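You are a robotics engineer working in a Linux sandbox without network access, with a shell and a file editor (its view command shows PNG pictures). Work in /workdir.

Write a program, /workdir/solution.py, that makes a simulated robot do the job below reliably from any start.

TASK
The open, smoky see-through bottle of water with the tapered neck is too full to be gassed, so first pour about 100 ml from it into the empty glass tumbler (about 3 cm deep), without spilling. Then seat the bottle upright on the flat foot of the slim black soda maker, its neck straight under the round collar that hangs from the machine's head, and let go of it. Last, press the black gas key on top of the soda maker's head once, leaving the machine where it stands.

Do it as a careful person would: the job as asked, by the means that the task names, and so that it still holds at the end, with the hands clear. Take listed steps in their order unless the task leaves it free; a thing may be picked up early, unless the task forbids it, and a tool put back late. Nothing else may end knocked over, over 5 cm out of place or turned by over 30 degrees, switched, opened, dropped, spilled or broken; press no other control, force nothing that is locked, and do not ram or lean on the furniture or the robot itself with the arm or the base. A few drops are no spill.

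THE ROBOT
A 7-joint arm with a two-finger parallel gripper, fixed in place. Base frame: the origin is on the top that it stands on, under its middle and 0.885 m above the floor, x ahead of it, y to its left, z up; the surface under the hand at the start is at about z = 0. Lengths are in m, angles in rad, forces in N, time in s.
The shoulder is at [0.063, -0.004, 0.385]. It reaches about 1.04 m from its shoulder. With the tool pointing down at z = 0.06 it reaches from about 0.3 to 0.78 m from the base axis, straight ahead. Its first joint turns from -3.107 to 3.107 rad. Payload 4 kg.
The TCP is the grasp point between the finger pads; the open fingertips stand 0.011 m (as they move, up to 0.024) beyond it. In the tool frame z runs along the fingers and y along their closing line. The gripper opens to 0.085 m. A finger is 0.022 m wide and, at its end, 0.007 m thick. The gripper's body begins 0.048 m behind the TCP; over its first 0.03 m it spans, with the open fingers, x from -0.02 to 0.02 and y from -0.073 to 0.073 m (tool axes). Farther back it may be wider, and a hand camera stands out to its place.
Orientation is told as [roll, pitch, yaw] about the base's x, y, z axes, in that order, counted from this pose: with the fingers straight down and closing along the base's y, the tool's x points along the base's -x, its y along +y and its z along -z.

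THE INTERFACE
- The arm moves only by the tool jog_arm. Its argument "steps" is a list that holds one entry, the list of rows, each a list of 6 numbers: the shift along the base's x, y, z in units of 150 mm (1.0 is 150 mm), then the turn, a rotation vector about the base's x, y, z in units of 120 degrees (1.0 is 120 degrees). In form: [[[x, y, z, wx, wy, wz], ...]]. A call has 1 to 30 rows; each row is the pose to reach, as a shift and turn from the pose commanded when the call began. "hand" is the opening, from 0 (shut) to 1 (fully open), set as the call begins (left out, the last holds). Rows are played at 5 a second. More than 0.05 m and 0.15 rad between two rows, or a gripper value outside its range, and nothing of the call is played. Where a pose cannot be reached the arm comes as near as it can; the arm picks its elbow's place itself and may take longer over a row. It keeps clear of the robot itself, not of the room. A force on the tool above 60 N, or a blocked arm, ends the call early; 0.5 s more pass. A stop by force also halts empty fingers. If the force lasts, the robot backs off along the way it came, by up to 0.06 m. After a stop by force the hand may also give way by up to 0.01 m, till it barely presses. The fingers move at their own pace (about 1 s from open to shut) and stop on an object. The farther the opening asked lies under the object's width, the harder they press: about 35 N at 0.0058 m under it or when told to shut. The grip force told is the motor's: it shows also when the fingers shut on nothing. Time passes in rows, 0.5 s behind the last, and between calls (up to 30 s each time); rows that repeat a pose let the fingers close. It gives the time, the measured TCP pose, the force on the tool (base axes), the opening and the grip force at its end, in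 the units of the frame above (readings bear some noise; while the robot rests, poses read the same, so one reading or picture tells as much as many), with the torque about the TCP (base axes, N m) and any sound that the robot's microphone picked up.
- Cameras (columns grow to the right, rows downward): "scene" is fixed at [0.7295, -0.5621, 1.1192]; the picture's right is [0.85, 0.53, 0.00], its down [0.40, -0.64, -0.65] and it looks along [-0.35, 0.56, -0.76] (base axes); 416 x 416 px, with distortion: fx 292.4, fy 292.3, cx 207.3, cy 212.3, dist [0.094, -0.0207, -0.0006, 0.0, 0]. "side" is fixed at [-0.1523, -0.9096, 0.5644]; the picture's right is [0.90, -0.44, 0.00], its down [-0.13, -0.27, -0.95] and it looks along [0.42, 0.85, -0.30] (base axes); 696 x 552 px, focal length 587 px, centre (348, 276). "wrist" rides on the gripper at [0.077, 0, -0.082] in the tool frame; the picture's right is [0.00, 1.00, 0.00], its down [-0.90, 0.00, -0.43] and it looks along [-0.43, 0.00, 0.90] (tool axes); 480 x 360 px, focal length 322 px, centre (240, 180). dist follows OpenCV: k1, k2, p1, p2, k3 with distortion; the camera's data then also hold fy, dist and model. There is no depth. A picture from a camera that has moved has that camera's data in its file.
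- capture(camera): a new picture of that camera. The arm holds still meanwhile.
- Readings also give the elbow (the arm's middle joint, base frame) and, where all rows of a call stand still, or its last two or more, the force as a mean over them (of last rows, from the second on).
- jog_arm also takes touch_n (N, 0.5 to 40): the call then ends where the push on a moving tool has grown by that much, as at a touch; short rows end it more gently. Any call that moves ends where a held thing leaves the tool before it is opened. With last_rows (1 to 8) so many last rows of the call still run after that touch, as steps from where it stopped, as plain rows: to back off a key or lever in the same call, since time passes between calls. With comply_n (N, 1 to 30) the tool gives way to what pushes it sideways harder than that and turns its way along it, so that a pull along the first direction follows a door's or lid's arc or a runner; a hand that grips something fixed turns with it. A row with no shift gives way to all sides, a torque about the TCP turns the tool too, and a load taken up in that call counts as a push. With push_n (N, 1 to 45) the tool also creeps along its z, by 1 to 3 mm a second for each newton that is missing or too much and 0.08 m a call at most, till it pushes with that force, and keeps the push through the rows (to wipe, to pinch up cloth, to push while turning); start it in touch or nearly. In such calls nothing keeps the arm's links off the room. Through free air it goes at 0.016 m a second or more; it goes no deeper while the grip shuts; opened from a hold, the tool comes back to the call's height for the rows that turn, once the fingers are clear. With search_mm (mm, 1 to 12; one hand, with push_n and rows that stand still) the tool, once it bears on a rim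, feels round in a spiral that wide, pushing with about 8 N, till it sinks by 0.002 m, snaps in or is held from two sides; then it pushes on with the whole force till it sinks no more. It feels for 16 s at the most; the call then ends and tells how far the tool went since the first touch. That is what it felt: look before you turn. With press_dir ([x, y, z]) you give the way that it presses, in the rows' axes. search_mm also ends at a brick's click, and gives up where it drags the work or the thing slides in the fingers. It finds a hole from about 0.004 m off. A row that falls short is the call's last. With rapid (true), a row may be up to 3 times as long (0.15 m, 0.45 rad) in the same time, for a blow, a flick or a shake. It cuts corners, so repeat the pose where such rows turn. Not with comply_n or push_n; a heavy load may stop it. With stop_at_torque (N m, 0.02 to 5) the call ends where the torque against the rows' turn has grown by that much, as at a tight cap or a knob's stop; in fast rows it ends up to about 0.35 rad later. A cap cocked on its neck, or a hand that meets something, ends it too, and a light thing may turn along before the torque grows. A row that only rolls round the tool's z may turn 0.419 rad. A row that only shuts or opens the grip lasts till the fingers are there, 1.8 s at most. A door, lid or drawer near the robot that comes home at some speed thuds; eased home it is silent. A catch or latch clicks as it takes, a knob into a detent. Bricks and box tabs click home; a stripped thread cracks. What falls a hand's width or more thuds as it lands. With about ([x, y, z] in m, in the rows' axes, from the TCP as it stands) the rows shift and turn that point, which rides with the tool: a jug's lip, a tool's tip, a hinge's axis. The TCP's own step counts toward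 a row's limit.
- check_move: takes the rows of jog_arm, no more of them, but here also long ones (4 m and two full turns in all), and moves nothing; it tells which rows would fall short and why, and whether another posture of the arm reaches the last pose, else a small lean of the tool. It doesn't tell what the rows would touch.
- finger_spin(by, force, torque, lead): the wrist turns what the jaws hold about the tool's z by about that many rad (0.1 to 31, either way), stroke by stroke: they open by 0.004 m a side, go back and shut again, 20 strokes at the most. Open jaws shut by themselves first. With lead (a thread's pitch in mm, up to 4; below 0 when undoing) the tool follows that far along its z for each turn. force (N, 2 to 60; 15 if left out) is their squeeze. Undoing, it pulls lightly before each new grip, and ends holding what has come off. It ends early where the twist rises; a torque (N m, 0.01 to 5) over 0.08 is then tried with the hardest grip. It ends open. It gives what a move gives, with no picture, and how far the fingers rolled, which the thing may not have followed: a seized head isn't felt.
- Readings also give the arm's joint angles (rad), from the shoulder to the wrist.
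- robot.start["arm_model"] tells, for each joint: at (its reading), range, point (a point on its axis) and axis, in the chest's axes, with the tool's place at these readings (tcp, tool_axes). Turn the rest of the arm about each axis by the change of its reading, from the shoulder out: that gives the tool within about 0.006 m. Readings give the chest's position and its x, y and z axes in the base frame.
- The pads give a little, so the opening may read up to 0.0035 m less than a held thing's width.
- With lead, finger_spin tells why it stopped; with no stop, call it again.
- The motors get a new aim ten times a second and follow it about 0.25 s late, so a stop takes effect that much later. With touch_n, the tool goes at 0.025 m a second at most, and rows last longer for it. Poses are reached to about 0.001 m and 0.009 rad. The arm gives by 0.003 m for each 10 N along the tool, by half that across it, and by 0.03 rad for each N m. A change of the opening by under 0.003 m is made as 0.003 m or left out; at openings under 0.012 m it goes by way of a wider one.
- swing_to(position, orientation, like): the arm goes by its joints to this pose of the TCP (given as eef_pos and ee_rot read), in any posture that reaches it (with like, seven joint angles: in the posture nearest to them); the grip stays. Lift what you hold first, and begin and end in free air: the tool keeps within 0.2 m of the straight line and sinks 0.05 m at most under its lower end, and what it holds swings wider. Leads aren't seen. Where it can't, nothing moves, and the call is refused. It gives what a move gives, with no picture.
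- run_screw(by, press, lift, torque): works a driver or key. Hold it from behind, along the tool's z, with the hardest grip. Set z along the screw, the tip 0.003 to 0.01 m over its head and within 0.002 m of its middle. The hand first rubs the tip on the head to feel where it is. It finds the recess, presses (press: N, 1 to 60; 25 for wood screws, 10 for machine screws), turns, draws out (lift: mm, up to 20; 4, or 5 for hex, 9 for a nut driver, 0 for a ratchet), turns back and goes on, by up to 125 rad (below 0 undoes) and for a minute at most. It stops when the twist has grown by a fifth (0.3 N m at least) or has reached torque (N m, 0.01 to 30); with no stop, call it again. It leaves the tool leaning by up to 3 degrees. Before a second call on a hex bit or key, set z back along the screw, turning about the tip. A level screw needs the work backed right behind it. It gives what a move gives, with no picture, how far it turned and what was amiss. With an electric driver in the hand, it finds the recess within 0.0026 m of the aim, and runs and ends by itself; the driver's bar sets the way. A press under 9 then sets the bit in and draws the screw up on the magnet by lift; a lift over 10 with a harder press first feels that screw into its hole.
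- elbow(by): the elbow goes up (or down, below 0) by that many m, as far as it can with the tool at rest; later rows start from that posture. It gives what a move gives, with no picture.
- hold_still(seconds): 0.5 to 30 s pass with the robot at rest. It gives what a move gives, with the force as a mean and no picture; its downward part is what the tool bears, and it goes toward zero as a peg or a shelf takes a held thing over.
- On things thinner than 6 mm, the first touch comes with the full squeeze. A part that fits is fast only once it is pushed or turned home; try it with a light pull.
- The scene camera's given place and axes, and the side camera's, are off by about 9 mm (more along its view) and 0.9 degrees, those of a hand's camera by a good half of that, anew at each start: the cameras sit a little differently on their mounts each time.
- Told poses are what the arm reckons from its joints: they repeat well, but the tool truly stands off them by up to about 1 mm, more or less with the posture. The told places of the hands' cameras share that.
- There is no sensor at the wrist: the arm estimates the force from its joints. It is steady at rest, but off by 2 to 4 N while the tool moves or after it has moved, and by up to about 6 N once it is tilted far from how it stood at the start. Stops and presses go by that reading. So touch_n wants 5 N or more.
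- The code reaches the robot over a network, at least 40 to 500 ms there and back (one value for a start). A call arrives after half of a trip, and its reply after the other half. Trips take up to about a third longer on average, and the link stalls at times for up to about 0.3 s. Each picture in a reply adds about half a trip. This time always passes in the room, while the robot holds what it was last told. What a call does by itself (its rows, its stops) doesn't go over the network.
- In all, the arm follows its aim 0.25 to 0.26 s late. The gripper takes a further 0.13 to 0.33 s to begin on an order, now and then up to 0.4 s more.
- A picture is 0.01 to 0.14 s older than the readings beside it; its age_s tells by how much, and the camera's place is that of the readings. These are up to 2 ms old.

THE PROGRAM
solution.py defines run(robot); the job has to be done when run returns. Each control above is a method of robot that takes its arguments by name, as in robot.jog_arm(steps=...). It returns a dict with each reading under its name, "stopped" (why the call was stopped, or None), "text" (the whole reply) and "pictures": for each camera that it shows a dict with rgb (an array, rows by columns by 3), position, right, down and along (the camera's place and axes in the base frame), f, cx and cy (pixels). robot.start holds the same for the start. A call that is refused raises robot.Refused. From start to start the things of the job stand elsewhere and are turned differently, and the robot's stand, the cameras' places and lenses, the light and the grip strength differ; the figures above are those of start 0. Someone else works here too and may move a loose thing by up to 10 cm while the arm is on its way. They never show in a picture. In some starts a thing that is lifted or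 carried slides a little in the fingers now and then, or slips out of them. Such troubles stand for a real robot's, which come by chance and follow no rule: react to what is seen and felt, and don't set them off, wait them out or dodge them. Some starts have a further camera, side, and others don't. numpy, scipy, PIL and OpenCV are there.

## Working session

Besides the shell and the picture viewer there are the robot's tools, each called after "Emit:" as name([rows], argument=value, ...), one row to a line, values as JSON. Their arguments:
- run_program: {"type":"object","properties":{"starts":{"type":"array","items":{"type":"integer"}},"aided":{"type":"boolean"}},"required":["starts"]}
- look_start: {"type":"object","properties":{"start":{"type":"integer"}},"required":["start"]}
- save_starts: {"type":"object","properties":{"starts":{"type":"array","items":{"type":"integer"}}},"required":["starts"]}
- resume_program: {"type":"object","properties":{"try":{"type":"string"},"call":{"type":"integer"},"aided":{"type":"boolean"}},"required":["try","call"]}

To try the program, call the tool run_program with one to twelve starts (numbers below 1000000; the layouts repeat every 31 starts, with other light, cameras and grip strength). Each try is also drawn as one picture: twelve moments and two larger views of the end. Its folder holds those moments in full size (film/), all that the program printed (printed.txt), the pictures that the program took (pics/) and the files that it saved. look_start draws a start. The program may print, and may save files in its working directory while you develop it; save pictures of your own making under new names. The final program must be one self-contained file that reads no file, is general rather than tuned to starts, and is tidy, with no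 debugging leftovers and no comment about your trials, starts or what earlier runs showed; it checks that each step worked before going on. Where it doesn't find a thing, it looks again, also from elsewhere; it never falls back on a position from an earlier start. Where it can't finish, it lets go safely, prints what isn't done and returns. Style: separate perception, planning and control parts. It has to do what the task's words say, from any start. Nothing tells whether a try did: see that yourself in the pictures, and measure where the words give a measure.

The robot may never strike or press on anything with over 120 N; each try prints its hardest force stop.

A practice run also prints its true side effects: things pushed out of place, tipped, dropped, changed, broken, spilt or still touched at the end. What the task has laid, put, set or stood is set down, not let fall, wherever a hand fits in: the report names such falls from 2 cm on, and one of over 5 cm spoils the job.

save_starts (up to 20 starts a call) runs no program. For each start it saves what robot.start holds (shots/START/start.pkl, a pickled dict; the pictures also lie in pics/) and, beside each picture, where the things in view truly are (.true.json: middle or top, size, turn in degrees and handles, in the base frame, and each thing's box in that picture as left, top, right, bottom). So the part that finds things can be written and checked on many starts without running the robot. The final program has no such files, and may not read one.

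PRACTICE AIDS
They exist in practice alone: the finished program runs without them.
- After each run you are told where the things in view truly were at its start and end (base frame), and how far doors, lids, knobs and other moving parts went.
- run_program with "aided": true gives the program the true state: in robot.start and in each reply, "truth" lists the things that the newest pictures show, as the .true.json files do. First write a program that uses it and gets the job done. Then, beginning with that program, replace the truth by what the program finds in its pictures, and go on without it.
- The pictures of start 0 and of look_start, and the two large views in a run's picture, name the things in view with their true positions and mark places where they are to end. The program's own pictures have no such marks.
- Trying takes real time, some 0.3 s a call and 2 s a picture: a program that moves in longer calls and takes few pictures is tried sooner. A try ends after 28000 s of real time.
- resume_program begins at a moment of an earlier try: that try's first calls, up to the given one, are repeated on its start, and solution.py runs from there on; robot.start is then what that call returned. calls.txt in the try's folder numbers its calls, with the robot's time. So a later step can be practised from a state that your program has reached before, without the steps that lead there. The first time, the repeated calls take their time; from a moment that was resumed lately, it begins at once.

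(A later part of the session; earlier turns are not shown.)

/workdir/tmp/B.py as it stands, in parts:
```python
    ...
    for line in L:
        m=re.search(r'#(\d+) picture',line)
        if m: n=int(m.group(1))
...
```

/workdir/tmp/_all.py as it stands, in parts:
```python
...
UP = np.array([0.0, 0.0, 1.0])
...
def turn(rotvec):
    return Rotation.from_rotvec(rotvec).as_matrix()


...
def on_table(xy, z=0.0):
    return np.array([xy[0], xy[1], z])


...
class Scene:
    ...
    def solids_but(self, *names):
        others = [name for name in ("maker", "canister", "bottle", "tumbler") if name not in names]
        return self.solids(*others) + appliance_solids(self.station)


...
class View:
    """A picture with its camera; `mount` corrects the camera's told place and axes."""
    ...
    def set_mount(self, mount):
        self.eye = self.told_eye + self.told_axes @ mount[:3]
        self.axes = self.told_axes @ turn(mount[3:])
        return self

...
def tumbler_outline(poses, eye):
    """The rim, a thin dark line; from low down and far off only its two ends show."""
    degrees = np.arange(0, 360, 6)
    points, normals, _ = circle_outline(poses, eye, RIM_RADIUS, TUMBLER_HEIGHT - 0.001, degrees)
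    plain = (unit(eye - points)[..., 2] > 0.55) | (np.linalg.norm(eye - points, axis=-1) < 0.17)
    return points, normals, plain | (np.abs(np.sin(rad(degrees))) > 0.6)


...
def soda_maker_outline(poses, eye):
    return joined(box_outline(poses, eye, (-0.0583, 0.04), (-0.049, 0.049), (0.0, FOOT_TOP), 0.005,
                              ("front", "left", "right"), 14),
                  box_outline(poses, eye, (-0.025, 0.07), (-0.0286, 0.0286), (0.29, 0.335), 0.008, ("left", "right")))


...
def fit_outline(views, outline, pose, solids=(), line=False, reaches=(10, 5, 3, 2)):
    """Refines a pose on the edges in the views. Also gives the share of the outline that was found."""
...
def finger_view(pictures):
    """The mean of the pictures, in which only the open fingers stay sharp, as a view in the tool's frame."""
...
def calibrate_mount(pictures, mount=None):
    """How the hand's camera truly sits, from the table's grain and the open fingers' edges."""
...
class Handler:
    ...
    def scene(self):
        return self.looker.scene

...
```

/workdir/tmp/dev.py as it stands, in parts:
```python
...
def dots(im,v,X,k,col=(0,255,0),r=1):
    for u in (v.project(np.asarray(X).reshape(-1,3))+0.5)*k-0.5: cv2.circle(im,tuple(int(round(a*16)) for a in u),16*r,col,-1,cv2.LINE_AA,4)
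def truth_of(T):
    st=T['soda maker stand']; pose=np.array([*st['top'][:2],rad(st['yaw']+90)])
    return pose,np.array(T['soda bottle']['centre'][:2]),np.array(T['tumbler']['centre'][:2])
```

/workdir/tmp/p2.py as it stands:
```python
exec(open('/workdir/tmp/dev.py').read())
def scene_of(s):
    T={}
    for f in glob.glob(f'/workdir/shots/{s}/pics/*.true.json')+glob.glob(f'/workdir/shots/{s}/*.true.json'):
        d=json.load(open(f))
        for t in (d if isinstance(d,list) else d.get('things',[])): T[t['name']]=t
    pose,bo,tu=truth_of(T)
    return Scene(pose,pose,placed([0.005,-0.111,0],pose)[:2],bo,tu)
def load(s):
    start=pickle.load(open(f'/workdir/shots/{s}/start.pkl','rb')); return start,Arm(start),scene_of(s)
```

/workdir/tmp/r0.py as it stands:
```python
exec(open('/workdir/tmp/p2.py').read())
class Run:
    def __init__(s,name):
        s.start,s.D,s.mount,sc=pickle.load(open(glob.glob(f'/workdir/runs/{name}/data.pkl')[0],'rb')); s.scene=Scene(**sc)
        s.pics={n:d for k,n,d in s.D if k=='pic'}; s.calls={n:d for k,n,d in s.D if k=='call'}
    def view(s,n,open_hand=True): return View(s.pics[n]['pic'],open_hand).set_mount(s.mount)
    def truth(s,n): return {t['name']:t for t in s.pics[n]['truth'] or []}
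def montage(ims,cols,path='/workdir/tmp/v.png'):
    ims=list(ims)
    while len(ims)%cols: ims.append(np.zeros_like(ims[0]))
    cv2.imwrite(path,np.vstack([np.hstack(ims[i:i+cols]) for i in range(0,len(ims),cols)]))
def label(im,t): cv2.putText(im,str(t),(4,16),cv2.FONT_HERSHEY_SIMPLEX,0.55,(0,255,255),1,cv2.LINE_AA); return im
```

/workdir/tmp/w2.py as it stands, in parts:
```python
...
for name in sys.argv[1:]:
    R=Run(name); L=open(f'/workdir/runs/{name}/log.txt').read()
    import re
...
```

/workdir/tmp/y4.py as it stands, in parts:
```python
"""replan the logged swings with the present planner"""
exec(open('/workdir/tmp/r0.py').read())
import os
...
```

```bash
cd /workdir && grep "calibrate_mount\|soda_maker_outline\|find_station" runs/019_start73/log.txt | cut -c1-200; grep -B3 "rim_missing.*True" runs/019_start64/log.txt | grep picture | cut -c1-120; awk '$1>=120 && $1<=215' runs/019_start76/log.txt | grep "line_up\|find_held\|pour_out\|picture" | cut -c1-170 | tail -18; cat tmp/cal1.py | head -30
```

```text
  26.9            < calibrate_mount None  = [-0.0002, 0.0037, 0.0002, 0.0055, -0.0043, -0.0023] cpu 3.7
  26.9        < find_station   = [0.3099, 0.6256, 1.5837] cpu 1.1
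 228.2        > look_at  maker soda_maker_outline [0.3099, 0.6256, 1.5837] 0.1300 [1.5837, 1.671, 1.7583, 1.8455, 1.9328, 2.0201] (40, 46, 52) (0.3800, 0.4400, 0.5000) 
 233.8        < fit_outline soda_maker_outline [0.3099, 0.6256, 1.5837]  = ([0.3071, 0.6254, 1.5841], 0.8852) cpu 0.0
 340.2        < fit_outline soda_maker_outline [0.3071, 0.6254, 1.5841] reaches=(6, 3, 2) = ([0.3096, 0.6275, 1.5667], 0.8649) cpu 0.1
 193.5              . #87 picture wrist  soda bottle [0.463, -0.048, 0.125] 1 tumbler [0.36, -0.029, 0.046] 
 359.9            . #160 picture wrist  soda bottle [0.457, -0.021, 0.125]  tumbler [0.36, -0.029, 0.046] 
 158.8              . #80 picture wrist  soda bottle [0.295, 0.224, 0.108] 56 tumbler [0.205, 0.187, 0.046] 
 158.8              < find_held  0.0830 None  = ([0.0008, -0.0003, 0.0001, -0.0202, -0.0023], 0.6836) cpu 1.2
 165.2            . #83 picture wrist  soda bottle [0.316, 0.233, 0.126]  tumbler [0.205, 0.187, 0.046] 
 165.2            < find_held  0.0830 None  = ([0.001, 0.0006, 0.0007, -0.0146, 0.0018], 0.6344) cpu 1.3
 165.2          . #84 picture wrist  soda bottle [0.316, 0.233, 0.126]  tumbler [0.205, 0.187, 0.046] 
 165.2          < find_held  0.0830 None  = ([0.0013, 0.0008, 0.0007, -0.0218, -0.0022], 0.6375) cpu 1.1
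 165.2        > pour_out  [0.3174, 0.2318, 0.015, 2.2253] 1.4783 
 172.1              . #86 picture wrist  soda bottle [0.295, 0.224, 0.108] 55 tumbler [0.205, 0.187, 0.046] 
 172.1              < find_held  0.0830 None  = ([0.0003, -0.0005, 0.0008, -0.0062, -0.0042], 0.6831) cpu 1.3
 190.0              . #92 picture wrist  soda bottle [0.295, 0.225, 0.108] 56 tumbler [0.205, 0.187, 0.046] 
 190.0              < find_held  0.0830 None  = ([0.0007, -0.0004, 0.0005, -0.0171, -0.0025], 0.6989) cpu 1.2
 196.2            . #95 picture wrist  soda bottle [0.316, 0.233, 0.126]  tumbler [0.205, 0.187, 0.046] 
 196.2            < find_held  0.0830 None  = ([0.0003, 0.0006, 0.0011, 0.006, -0.0012], 0.6300) cpu 1.3
 196.2          . #96 picture wrist  soda bottle [0.316, 0.233, 0.126]  tumbler [0.205, 0.187, 0.046] 
 196.2          < find_held  0.0830 None  = ([0.001, 0.0005, 0.0011, -0.0047, 0.0003], 0.6284) cpu 1.1
 206.8        . #101 picture wrist  soda bottle [0.315, 0.232, 0.111]  tumbler [0.205, 0.187, 0.046] 
 214.5          . #104 picture wrist  soda bottle [0.315, 0.232, 0.111]  tumbler [0.205, 0.187, 0.046] 
 214.5      > line_up  seat_goals 
import sys,glob,time; sys.path.insert(0,'tmp')
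from draw0 import *
from scipy.optimize import least_squares
np.set_printoptions(precision=4,suppress=True,linewidth=200)
STEP=0.002; LO=np.array([-0.5,-0.9]); N=(800,900)
def ortho(c):
    x,y=np.meshgrid(LO[0]+STEP*np.arange(N[0]),LO[1]+STEP*np.arange(N[1]))
    X=np.dstack([x,y,0*x]); uv=c.proj(X).astype(np.float32); d=X-c.p
    rgb=cv2.GaussianBlur(c.rgb.astype(np.float32),(0,0),0.6); s=rgb.sum(2)+30
    wood=((rgb[...,0]-rgb[...,2])/s>0.15)&(s>200); wood[225:,:150]=0; wood[225:,335:]=0
    ok=cv2.remap(wood.astype(np.uint8),uv,None,cv2.INTER_NEAREST)*((d@c.R[:,2])>0.05)*(np.linalg.norm(d,axis=2)<1.0)
    g=cv2.remap(np.log(s),uv,None,cv2.INTER_CUBIC,borderMode=cv2.BORDER_REPLICATE)
    g=cv2.GaussianBlur(g,(0,0),0.8)-cv2.GaussianBlur(g,(0,0),6)
    return np.clip(128+600*g,0,255).astype(np.uint8),cv2.erode(ok.astype(np.uint8),np.ones((15,15)))
def calib(pics,verbose=True):
    x=np.zeros(6)
    for gate,lev in ((12,2),(3,0),(2,0)):
        C=[Cam(p,x) for p in pics]; O=[ortho(c) for c in C]; M=[]
        for i in range(len(C)):
            for j in range(i):
                a=cv2.goodFeaturesToTrack(O[i][0],60,0.1,10,mask=O[i][1]&O[j][1],blockSize=9)
                if a is None: continue
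                b,st,_=cv2.calcOpticalFlowPyrLK(O[i][0],O[j][0],a,None,winSize=(21,21),maxLevel=lev)
                a2,st2,_=cv2.calcOpticalFlowPyrLK(O[j][0],O[i][0],b,None,winSize=(21,21),maxLevel=lev)
                a,b,a2=a[:,0],b[:,0],a2[:,0]
                ok=(st[:,0]&st2[:,0]>0)&(np.linalg.norm(a-a2,axis=1)<0.3)&(np.linalg.norm(a-b,axis=1)<gate)
                W=lambda p:np.c_[LO+STEP*p[ok],np.zeros(ok.sum())]
                if ok.sum()>3: M.append((i,j,C[i].proj(W(a)),C[j].proj(W(b))))
        def res(x):
            C=[Cam(p,x) for p in pics]
```

```bash
cd /workdir && cat > tmp/y5.py <<'EOF'
exec(open('/workdir/tmp/r0.py').read())
ims=[]
R=Run('019_start73'); 
for mount in (R.mount,):
    v,pts,nrm=finger_view([R.pics[n]['pic'] for n in sorted(R.pics)[:6]]); v.set_mount(mount); im=up(v,2,0.7); dots(im,v,pts,2); ims.append(label(im[360:],'fingers'))
L=open('/workdir/runs/019_start73/log.txt').read()
import re
n=int(re.findall(r'#(\d+) picture',L[:L.index('< fit_outline soda_maker_outline')])[-1]); v=R.view(n); T=R.truth(n)
im=up(v,2,0.5); dots(im,v,soda_maker_outline(np.array([[0.312,0.625,np.pi/2]]),v.eye)[0][0],2); ims.append(label(im[:360],n)); ims.append(im[360:])
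R=Run('019_start64'); two=[]
for n in (87,160):
    v=R.view(n); im=up(v,1,0.7); dots(im,v,tumbler_outline(R.scene.tumbler[None],v.eye)[0][0],1); two.append(label(im,n))
ims.append(np.hstack(two))
montage(ims,1)
EOF
python tmp/y5.py
```

```text
(no output)
```

View /workdir/tmp/v.png

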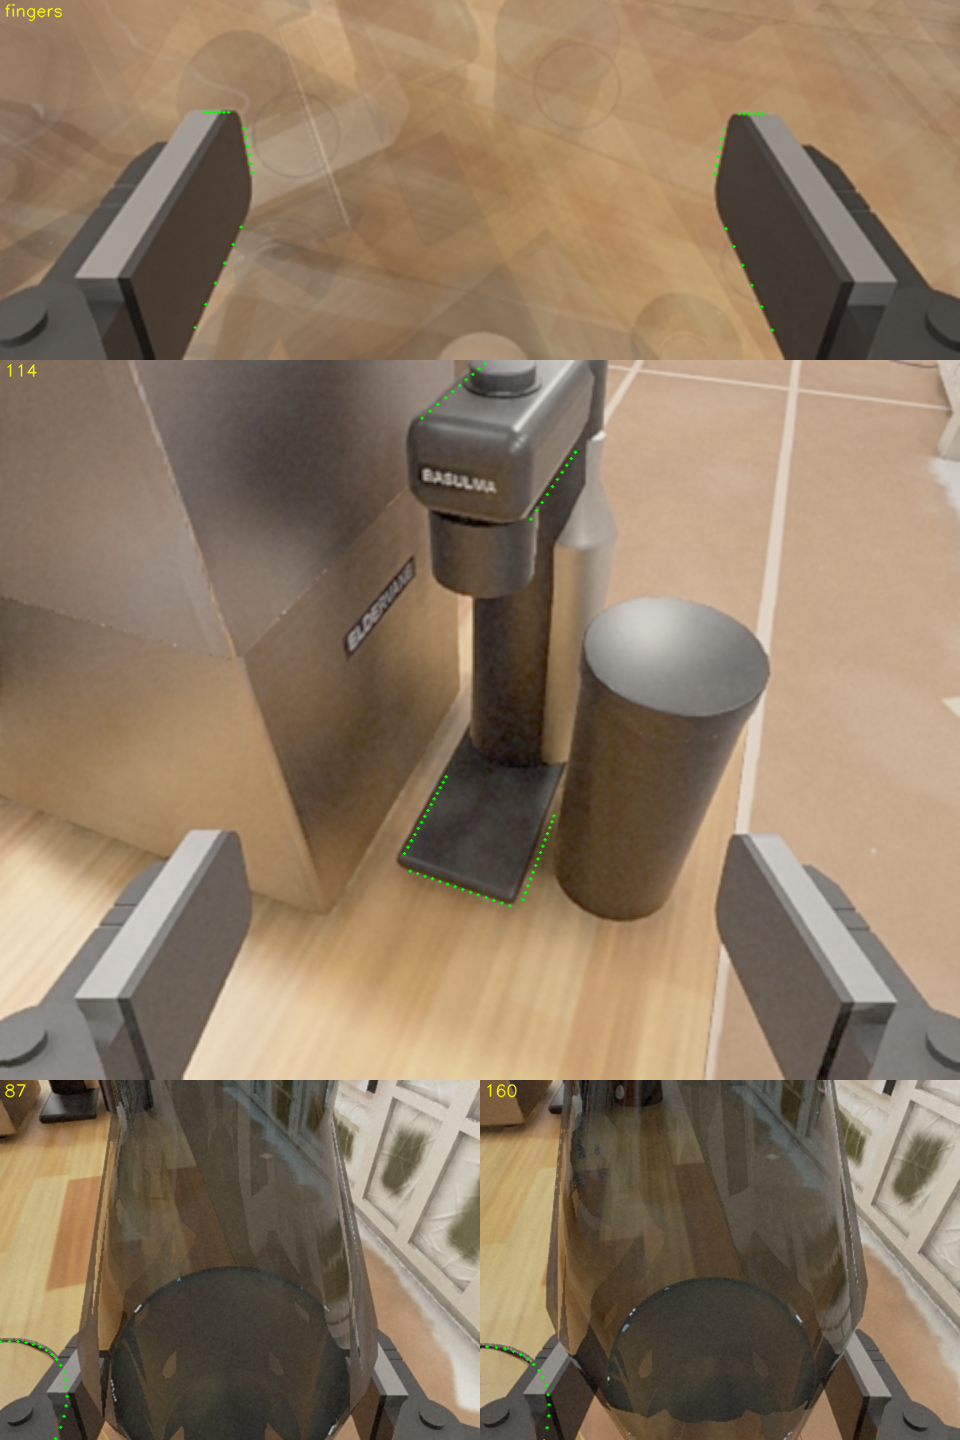

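```bash
cd /workdir && cat > tmp/y6.py <<'EOF'
"""maker error with the mount calibrated on more pictures"""
exec(open('/workdir/tmp/r0.py').read())
import os,re
from multiprocessing import Pool
cv2.setNumThreads(1)
def one(name):
    R=Run(name); L=open(f'/workdir/runs/{name}/log.txt').read()
    if '< fit_outline soda_maker_outline' not in L: return None
    n=int(re.findall(r'#(\d+) picture',L[:L.index('< fit_outline soda_maker_outline')])[-1]); T={}
    for k in sorted(R.pics): T.update(R.truth(k))
    pose=truth_of(T)[0]; P=[R.pics[k]['pic'] for k in sorted(R.pics) if k<=n and not R.pics[k]['grip']]; out=[]
    for pics in (None,P[:8],P[:12],P):
        t=time.time(); m=R.mount if pics is None else calibrate_mount(pics,R.mount)
        f,sh=fit_outline([View(R.pics[n]['pic']).set_mount(m)],soda_maker_outline,pose,R.scene.solids_but('maker'))
        out.append([*((on_table(f)-on_table(pose))@turn(pose[2]*UP))[:2]*1000,time.time()-t])
    return name,len(P),np.array(out)
names=[os.path.basename(d) for d in sorted(glob.glob('/workdir/runs/01[4-9]*'))]
with Pool(2) as Q: res=[r for r in Q.map(one,names) if r]
E=np.array([r[2] for r in res])
for r in res:
    if np.abs(r[2][:,:2]).max()>2.2: print(r[0],r[1],np.round(r[2][:,:2],1).tolist())
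print(len(E),'mean',E.mean(0).round(2).tolist(),'\nsd',E.std(0).round(2).tolist())
EOF
time python tmp/y6.py
```

```text
018_start62 22 [[-1.2, -0.6], [-2.0, -1.5], [-1.9, -1.5], [-1.1, -2.3]]
019_start73 17 [[0.4, 5.0], [0.0, 4.9], [-0.0, 5.0], [-0.6, 4.6]]
38 mean [[0.3, 0.13, 0.05], [0.11, 0.11, 3.29], [-0.04, 0.1, 5.19], [-0.11, 0.08, 10.39]] 
sd [[0.81, 1.15, 0.01], [0.78, 1.08, 0.16], [0.79, 1.09, 0.2], [0.75, 1.14, 5.82]]
real	6m0.766s
user	11m43.857s
sys	0m6.771s
```

```bash
cd /workdir && wc -l src/*.py && cat build.py && cat src/a_head.py src/g_job.py
```

```text
   67 src/a_head.py
  124 src/b_shapes.py
  300 src/c_see.py
  137 src/c_see2.py
  107 src/c_see3.py
  500 src/d_plan.py
   80 src/e_motion.py
  201 src/f_look.py
  389 src/g_job.py
 1905 total
import sys,glob
parts=sorted(glob.glob('/workdir/src/*.py'))
def source(extra=()):
    return ''.join(open(p).read() for p in list(parts)+list(extra))
if __name__=='__main__':
    open('/workdir/solution.py','w').write(source(sys.argv[1:]).rstrip()+'\n')
"""Pour about 100 ml from the soda bottle into the tumbler, seat the bottle in
the soda maker and press its gas key.

Parts: shapes (sizes of the things), perception (pictures to places and water
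level), planning (places to collision-free motions) and control (the job).
Lengths are in m, angles in rad, volumes in ml.
"""
import contextlib
import copy
import itertools
import warnings
from dataclasses import astuple, dataclass, field, replace

import cv2
import numpy as np
from scipy import ndimage
from scipy.optimize import brentq, least_squares
from scipy.spatial.transform import Rotation, Slerp

rad = np.radians
UP = np.array([0.0, 0.0, 1.0])
TOOL_DOWN = np.diag([-1.0, 1.0, -1.0])


class Trouble(Exception):
    """A step did not work out."""


def unit(v):
    return v / np.maximum(np.linalg.norm(v, axis=-1, keepdims=True), 1e-12)


def wrap(angle):
    return (angle + np.pi) % (2 * np.pi) - np.pi


def turn(rotvec):
    return Rotation.from_rotvec(rotvec).as_matrix()


def rotvec_of(matrix):
    return Rotation.from_matrix(matrix).as_rotvec()


def heading(azimuth):
    """Level unit vectors."""
    return np.stack([np.cos(azimuth), np.sin(azimuth), np.zeros_like(azimuth, float)], -1)


def on_table(xy, z=0.0):
    return np.array([xy[0], xy[1], z])


def placed(points, pose):
    """Points of a thing's own frame in the base frame; pose is (x, y, yaw)."""
    return np.asarray(points, float) @ turn(pose[2] * UP).T + on_table(pose)


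def tool_axes(azimuth, pitch, roll=0.0):
    """Tool axes with the fingers toward azimuth, pitched down, the camera on top at roll 0."""
    azimuth, pitch, roll = np.broadcast_arrays(azimuth, pitch, roll)
    ahead, c, s = heading(azimuth), np.cos(pitch)[..., None], np.sin(pitch)[..., None]
    z, top = c * ahead - s * UP, s * ahead + c * UP
    x = np.cos(roll)[..., None] * top + np.sin(roll)[..., None] * np.cross(z, top)
    return np.stack([x, np.cross(z, x), z], -1)


# ---------------------------------------------------------------------------
# Control: handling the bottle
# ---------------------------------------------------------------------------

OVER_BOTTLE = 0.25  # the TCP's height at which the hand clears the bottle's neck
OVER_RIM = 0.03  # the rise from a grasp that takes the fingers above the tumbler's rim
MOST_SHIFT = 0.008  # of the bottle, for a plan to hold


class Setback(Trouble):
    """The bottle has to be set down and taken anew."""


class Handler:
    """Takes, carries and sets down the bottle."""

    def __init__(self, robot):
        self.rng = np.random.default_rng(0)
        self.driver = Driver(robot)
        self.arm = self.driver.arm
        self.looker = Looker(self.driver, self.rng)
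        self.facing = False  # whether the open hand stands before the bottle and has seen it
        self.meant_grip = self.grip = None
        self.left_from = None  # the posture in which the hand last backed off from the bottle

    @property
    def scene(self):
        return self.looker.scene

    @property
    def place(self):
        return self.grip.place(self.driver.tcp, self.driver.axes)

    @property
    def azimuth(self):
        return np.arctan2(self.driver.axes[1, 2], self.driver.axes[0, 2])

    @property
    def tilted(self):
        return np.arccos(np.clip(self.grip.frame(self.driver.tcp, self.driver.axes)[1][2, 2], -1, 1))

    @property
    def holding(self):
        return self.grip is not None and self.driver.opening > 2 * BODY_RADIUS - 0.012

    def standing_place(self, azimuth):
        return np.r_[self.scene.bottle, self.scene.ground(self.scene.bottle), azimuth]

    def rise(self, height=OVER_BOTTLE):
        """Lifts the empty hand straight up toward that height, as far as the way is free."""
        driver, self.facing = self.driver, False
        top = way_up(Space(self.arm, self.scene.solids_but(), driver.opening), driver.q, height)
        if top is not None:
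            lift = np.ptp(self.arm.forward(np.array([driver.q, top]))[0][:, 2])
            if driver.glide(driver.tcp + lift * UP, driver.axes):
                raise Trouble("the empty hand met something")

    def look_ahead(self):
        """Checks the bottle's and the tumbler's places from here, and tells whether they hold. If not, seeks them."""
        looker, view = self.looker, self.looker.view()
        seen = looker.locate_bottle(view)
        looker.check_tumbler(view, self.standing_place(0.0)[:3], np.eye(3))
        if seen and not looker.tumbler_doubted:
            return True
        self.rise()
        if not seen:
            looker.find_bottle()
        if looker.tumbler_doubted:
            looker.find_tumbler()
        return False

    def come_before(self, posture):
        """Swings the open hand over that posture before the bottle, looks, comes down to it and looks again."""
        driver, bottle = self.driver, self.scene.bottle
        self.rise()
        space = Space(self.arm, self.scene.solids_but())
        top = way_up(space, posture, OVER_BOTTLE)
        route = joint_route(space, driver.q, posture if top is None else top, self.rng)
        if route is None:
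            return
        driver.swing(route)
        if top is not None:
            if not self.look_ahead() or np.linalg.norm(self.scene.bottle - bottle) > MOST_SHIFT:
                return
            position, axes = self.arm.forward(posture)[:2]
            if driver.glide(position + 0.025 * UP, axes) or driver.glide(position, axes, speed=0.025, touch_n=9.0):
                self.looker.tumbler_doubted = True
        self.facing = self.look_ahead()

    def plan(self, goals):
        """The best carry to one of the goals, if possible from where the hand is; None if there is none."""
        def carry_from(azimuth):
            starts = grasp_starts(self.arm, self.scene, goals.grip, self.driver.q, self.rng, azimuth)
            return plan_carry(goals.grip.space(self.arm, self.scene), starts, goals, self.rng)

        best, here = carry_from(None), carry_from(self.azimuth) if self.facing else None
        if here is not None and (best is None or here.cost < best.cost + 2.0):
            return replace(here, before=None)
        return best

    def face_bottle(self, carry):
        """Brings the hand before the bottle. Tells whether the carry still fits what is seen from there."""
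        if carry.before is not None:
            self.come_before(carry.before)
        shift = self.scene.bottle - carry.places[0, :2]
        carry.places[:, :2] += np.linspace(1, 0, len(carry.places))[:, None] * shift
        return self.facing and np.linalg.norm(shift) < MOST_SHIFT

    def line_up(self, make_goals, longest=np.inf):
        """Moves the bottle till an easy carry leads to one of the goals. Gives that carry, with the hand ready."""
        staged = 0
        for _ in range(14):
            goals = make_goals(self.arm, self.scene, self.rng)
            least = (goals.risks + goals.costs).min()
            if not np.isfinite(least):
                continue
            carry = self.plan(goals)
            last = carry is not None and (staged > 1 or carry.span < longest and carry.cost < least + 12)
            if not last:
                carry = self.plan(staging_goals(self.arm, self.scene, goals, self.rng)) or carry
            if carry is None or not self.face_bottle(carry):
                continue
            if last:
                return carry
            with contextlib.suppress(Setback):
                self.carry(carry)
                staged += 1
            self.set_down()
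            self.facing = self.look_ahead()
        raise Trouble("there is no free way for the bottle")

    def move(self, position, axes, **options):
        """Moves the held bottle through the tool's poses."""
        stop = self.driver.glide(position, axes, **options)
        if not self.holding:
            raise Setback("the bottle left the fingers")
        if stop:
            raise Setback(f"the bottle's motion was stopped ({stop})")

    def check_grip(self, most):
        """Follows up how the bottle lies in the fingers; it may slide down by `most`. Tells whether it has shifted."""
        shift = self.looker.held_shift(self.grip)
        if shift is None:
            raise Setback("the bottle is not seen in the fingers")
        shift = np.where(np.abs(shift) > [0.0025, np.inf, 0.0025, rad(3), np.inf], shift, 0.0)
        self.grip = self.grip.shifted(shift)
        if (np.abs(np.subtract(astuple(self.grip), astuple(self.meant_grip))) > [most, rad(7), 0.006]).any():
            raise Setback("the bottle slid in the fingers")
        if self.looker.tumbler_doubted:
            raise Setback("the tumbler is not in its place")
        return shift.any()

    def move_checked(self, places, most, **options):
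        """Carries the bottle through the places, and makes up at the last one for its shift in the fingers."""
        for _ in range(4):
            self.move(*self.grip.poses(places), **options)
            if not self.check_grip(most):
                return
            places, options = places[-1:], dict(options, speed=0.05)
        raise Setback("the bottle keeps sliding")

    def grasp(self, grip, azimuth):
        """Takes the bottle from before it, after a last look from close by."""
        driver, place = self.driver, self.standing_place(azimuth)
        self.facing, self.meant_grip = False, grip
        if (driver.glide(*grip.poses(backed_off(place, [APPROACH - 0.01, 0.065])))
                or not self.looker.locate_bottle(self.looker.view())
                or np.linalg.norm(self.scene.bottle - place[:2]) > MOST_SHIFT
                or driver.glide(*grip.poses(backed_off(self.standing_place(azimuth), [0.05, 0.0])), speed=0.05)):
            raise Setback("the bottle is not where it was")
        driver.set_opening(0.0)
        self.grip = grip
        if abs(driver.opening - 2 * BODY_RADIUS) > 0.007:
            raise Setback("the fingers did not close on the bottle")

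    def carry(self, carry, most=0.018):
        """Takes the bottle and carries it, with a look at the grip after each stretch."""
        self.grasp(carry.grip, carry.places[0, 3])
        for places in (carry.places[:1], *stretches(carry.places)):
            self.move_checked(places, most, speed=0.065, spin=0.3)

    def lower(self):
        """Lowers the held bottle, upright, till it touches."""
        driver, place = self.driver, self.place
        ground = self.scene.ground(place)
        if self.tilted > rad(20):
            driver.glide(*self.grip.poses(at_height(place, ground + 0.03)[None]), speed=0.04, spin=0.3)
        if self.place[2] > ground + 0.007 and driver.glide(*self.grip.poses(at_height(place, ground + 0.005)[None]),
                                                           speed=0.025, touch_n=8.0):
            return
        if self.holding and self.place[2] > ground + 0.002:
            driver.glide(driver.tcp - 0.02 * UP, driver.axes, speed=0.012, touch_n=6.0)

    def set_down(self):
        """Stands the bottle down if it is in hand, lets go and backs off."""
        driver = self.driver
        if self.holding:
            self.lower()
        if self.grip is not None:
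            self.scene.bottle = self.place[:2]
            driver.set_opening(RELEASE_OPENING if self.scene.ground(self.scene.bottle) else FULL_OPENING)
            self.grip = None
        end = self.meant_grip.poses(backed_off(self.standing_place(self.azimuth), [APPROACH]))[0][0]
        rise = 0.0 if self.scene.ground(self.scene.bottle) else OVER_RIM
        path = way_out(Space(self.arm, self.scene.solids_but("bottle")), driver.q, driver.tcp, end, rise)
        if driver.glide(path, np.tile(driver.axes, (len(path), 1, 1)), speed=0.07):
            raise Trouble("the hand was stopped as it left the bottle")
        self.left_from = driver.q
        self.open_hand()

    def open_hand(self):
        if self.driver.opening < FULL_OPENING - 0.002:
            self.driver.set_opening(FULL_OPENING)

    def stand_clear(self):
        """Lets go safely and lifts the hand, as far as that works."""
        with contextlib.suppress(Trouble):
            if self.grip is not None:
                self.set_down()
            if self.scene.station is not None:
                self.rise()


# ---------------------------------------------------------------------------
# Control: the job
# ---------------------------------------------------------------------------

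POUR_ML, POUR_SHORT_ML, LAST_PORTION_ML = 100.0, 14.0, 35.0
POUR_HEAD = rad(1.9)  # the tilt that keeps the water running over the lip
MOST_MORE_HEAD = rad(0.7)  # from one portion to the next, unless the bottle slid
CHECK_TILT = rad(56)
SEAT_SHORT = 0.0015  # the held bottle hangs with its base so far ahead
SEAT_TOLERANCE = 0.0055


class Job(Handler):
    """The task's steps; each one raises Trouble if it did not work."""

    def __init__(self, robot):
        super().__init__(robot)
        self.rest = None  # the water that is to stay in the bottle

    def attempt(self, step, tries):
        """Does a step. If it fails and tries are left, looks at the loose things anew and repeats it."""
        for _ in range(tries - 1):
            with contextlib.suppress(Trouble):
                return step()
            self.stand_clear()
            self.open_hand()
            self.looker.find_bottle()
            self.looker.find_tumbler()
        return step()

    def find(self):
        self.looker.find_all()

    def tilt(self, place, end, **options):
        tilts = np.linspace(self.tilted, end, int(abs(end - self.tilted) / rad(3)) + 2)[1:]
        position, axes = pour_poses(self.grip, place[None], self.scene.tumbler, tilts)
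        self.move(position[0], axes[0], **options)

    def pour_out(self, place, tilt):
        """Tilts the bottle over the tumbler, lets it run and stands it upright again."""
        dry = min(CHECK_TILT, tilt - rad(15))
        try:
            self.tilt(place, dry)
            self.check_grip(0.028)
            self.tilt(place, tilt - rad(9), spin=0.3)
            self.looker.forget_water()
            self.tilt(place, tilt - rad(0.7), spin=0.06)
            self.tilt(place, tilt, spin=0.03)
            self.driver.wait(5.0)
        finally:
            if self.tilted > dry + rad(2):
                self.tilt(place, dry)
                with contextlib.suppress(Setback):
                    self.check_grip(np.inf)
            self.tilt(place, 0.0)

    def pour_portions(self, place):
        """Pours till the rest stays in the bottle. What each portion takes out corrects the tilt for the next."""
        looker, head = self.looker, POUR_HEAD
        level, before = looker.level, looker.held_level(self.grip)
        for aim in self.rest + np.array([LAST_PORTION_ML, 0.0, 0.0, 0.0]):
            grip, tilt = self.grip, tilt_keeping(aim) + head
            self.pour_out(place, tilt)
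            self.move_checked(place[None], 0.028)
            after = looker.held_level(self.grip)
            looker.level = None if None in (before, after) else level + after - before
            volume = aim if looker.level is None else water_volume(looker.level)
            if volume < self.rest + 0.6 * POUR_SHORT_ML:
                return
            most = head + (MOST_MORE_HEAD if self.grip == grip else 0.0)
            head = min(tilt - tilt_keeping(volume), most)

    def pour(self):
        """Pours, and measures what is left in the bottle once it stands again."""
        for attempt in itertools.count():
            if self.rest is not None and water_volume(self.looker.level) < self.rest + POUR_SHORT_ML:
                return
            if attempt == 12:
                raise Trouble("too little water came out")
            carry = self.line_up(pour_goals, longest=0.1)
            if self.rest is None:
                self.rest = water_volume(self.looker.level) - POUR_ML
            with contextlib.suppress(Setback):
                self.carry(carry, 0.008 if attempt < 3 else 0.02)
                self.pour_portions(carry.places[-1])
            self.set_down()
            self.facing = self.look_ahead()

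    def slide_in(self, azimuth, runs):
        """Brings the bottle over the foot by stages; backs out with it if that fails before it is well on."""
        maker = self.scene.maker
        try:
            for place in seat_places(maker, azimuth, runs):
                self.move_checked(place[None], 0.028, speed=0.025, touch_n=12.0)
        except Setback:
            run = (on_table(maker) - self.place[:3]) @ heading(maker[2])
            if self.holding and run > 0.02:
                self.move(*self.grip.poses(seat_places(maker, azimuth, np.linspace(run, SEAT_RUN, 5))), speed=0.04)
            raise

    def seat(self):
        scene, looker = self.scene, self.looker
        self.rise()
        looker.find_maker()
        for attempt in itertools.count():
            if np.linalg.norm(scene.bottle - scene.maker[:2]) < SEAT_TOLERANCE:
                return
            if attempt == 10:
                raise Trouble("the bottle did not come to stand under the collar")
            if scene.ground(scene.bottle) and not self.facing:
                self.come_before(self.left_from)
                continue
            with contextlib.suppress(Setback):
                if scene.ground(scene.bottle):
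                    self.driver.set_opening(RELEASE_OPENING)
                    self.grasp(SEATING_GRIP, self.azimuth)
                    self.slide_in(self.azimuth, [SEAT_SHORT])
                else:
                    carry = self.line_up(seat_goals)
                    self.carry(carry)
                    self.slide_in(carry.places[-1, 3], [SEAT_RUN, 0.08, 0.05, 0.025, SEAT_SHORT])
            self.set_down()
            self.facing = self.look_ahead()
            if scene.ground(scene.bottle) and not (self.facing and looker.maker_in_place(looker.view())):
                self.rise()
                looker.find_maker()

    def press_down(self):
        """Presses with the shut fingertips where the key should be, till it clicks. Tells whether it did."""
        driver = self.driver
        self.rise(KEY_TOP[2] + 0.08)
        driver.set_opening(0.0)
        position, axes, cost = key_poses(self.scene.maker, [0.05, 0.01, -0.015, -0.024])
        route, k = route_to_any(Space(self.arm, self.scene.solids_but(), 0.0), driver.q, position[:, 0], axes[:, 0],
                                self.rng, cost, margin=0.02)
        driver.swing(route)
        driver.glide(position[k, 1], axes[k, 1], speed=0.05)
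        clicks = driver.clicks
        for deeper, force in ((2, 26.0), (3, 12.0)):
            if driver.clicks == clicks:
                driver.glide(position[k, deeper], axes[k, deeper], speed=0.012, touch_n=force)
        driver.glide(position[k, 0], axes[k, 0], speed=0.06)
        self.rise(KEY_TOP[2] + 0.18)
        return driver.clicks > clicks

    def press_key(self):
        if self.press_down():
            return
        before = self.scene.maker
        self.open_hand()
        self.looker.find_maker()
        if np.linalg.norm(self.scene.maker[:2] - before[:2]) < 0.005 or not self.press_down():
            raise Trouble("the key was not heard to click")


def run(robot):
    job = Job(robot)
    steps = [("finding the things", job.find, 1), ("pouring the water", job.pour, 2),
             ("seating the bottle", job.seat, 2), ("pressing the gas key", job.press_key, 1)]
    for done, (_, step, tries) in enumerate(steps):
        try:
            job.attempt(step, tries)
        except Exception as trouble:
            job.stand_clear()
            print(f"Not done: {', '.join(name for name, _, _ in steps[done:])} ({trouble}).")
            return
```

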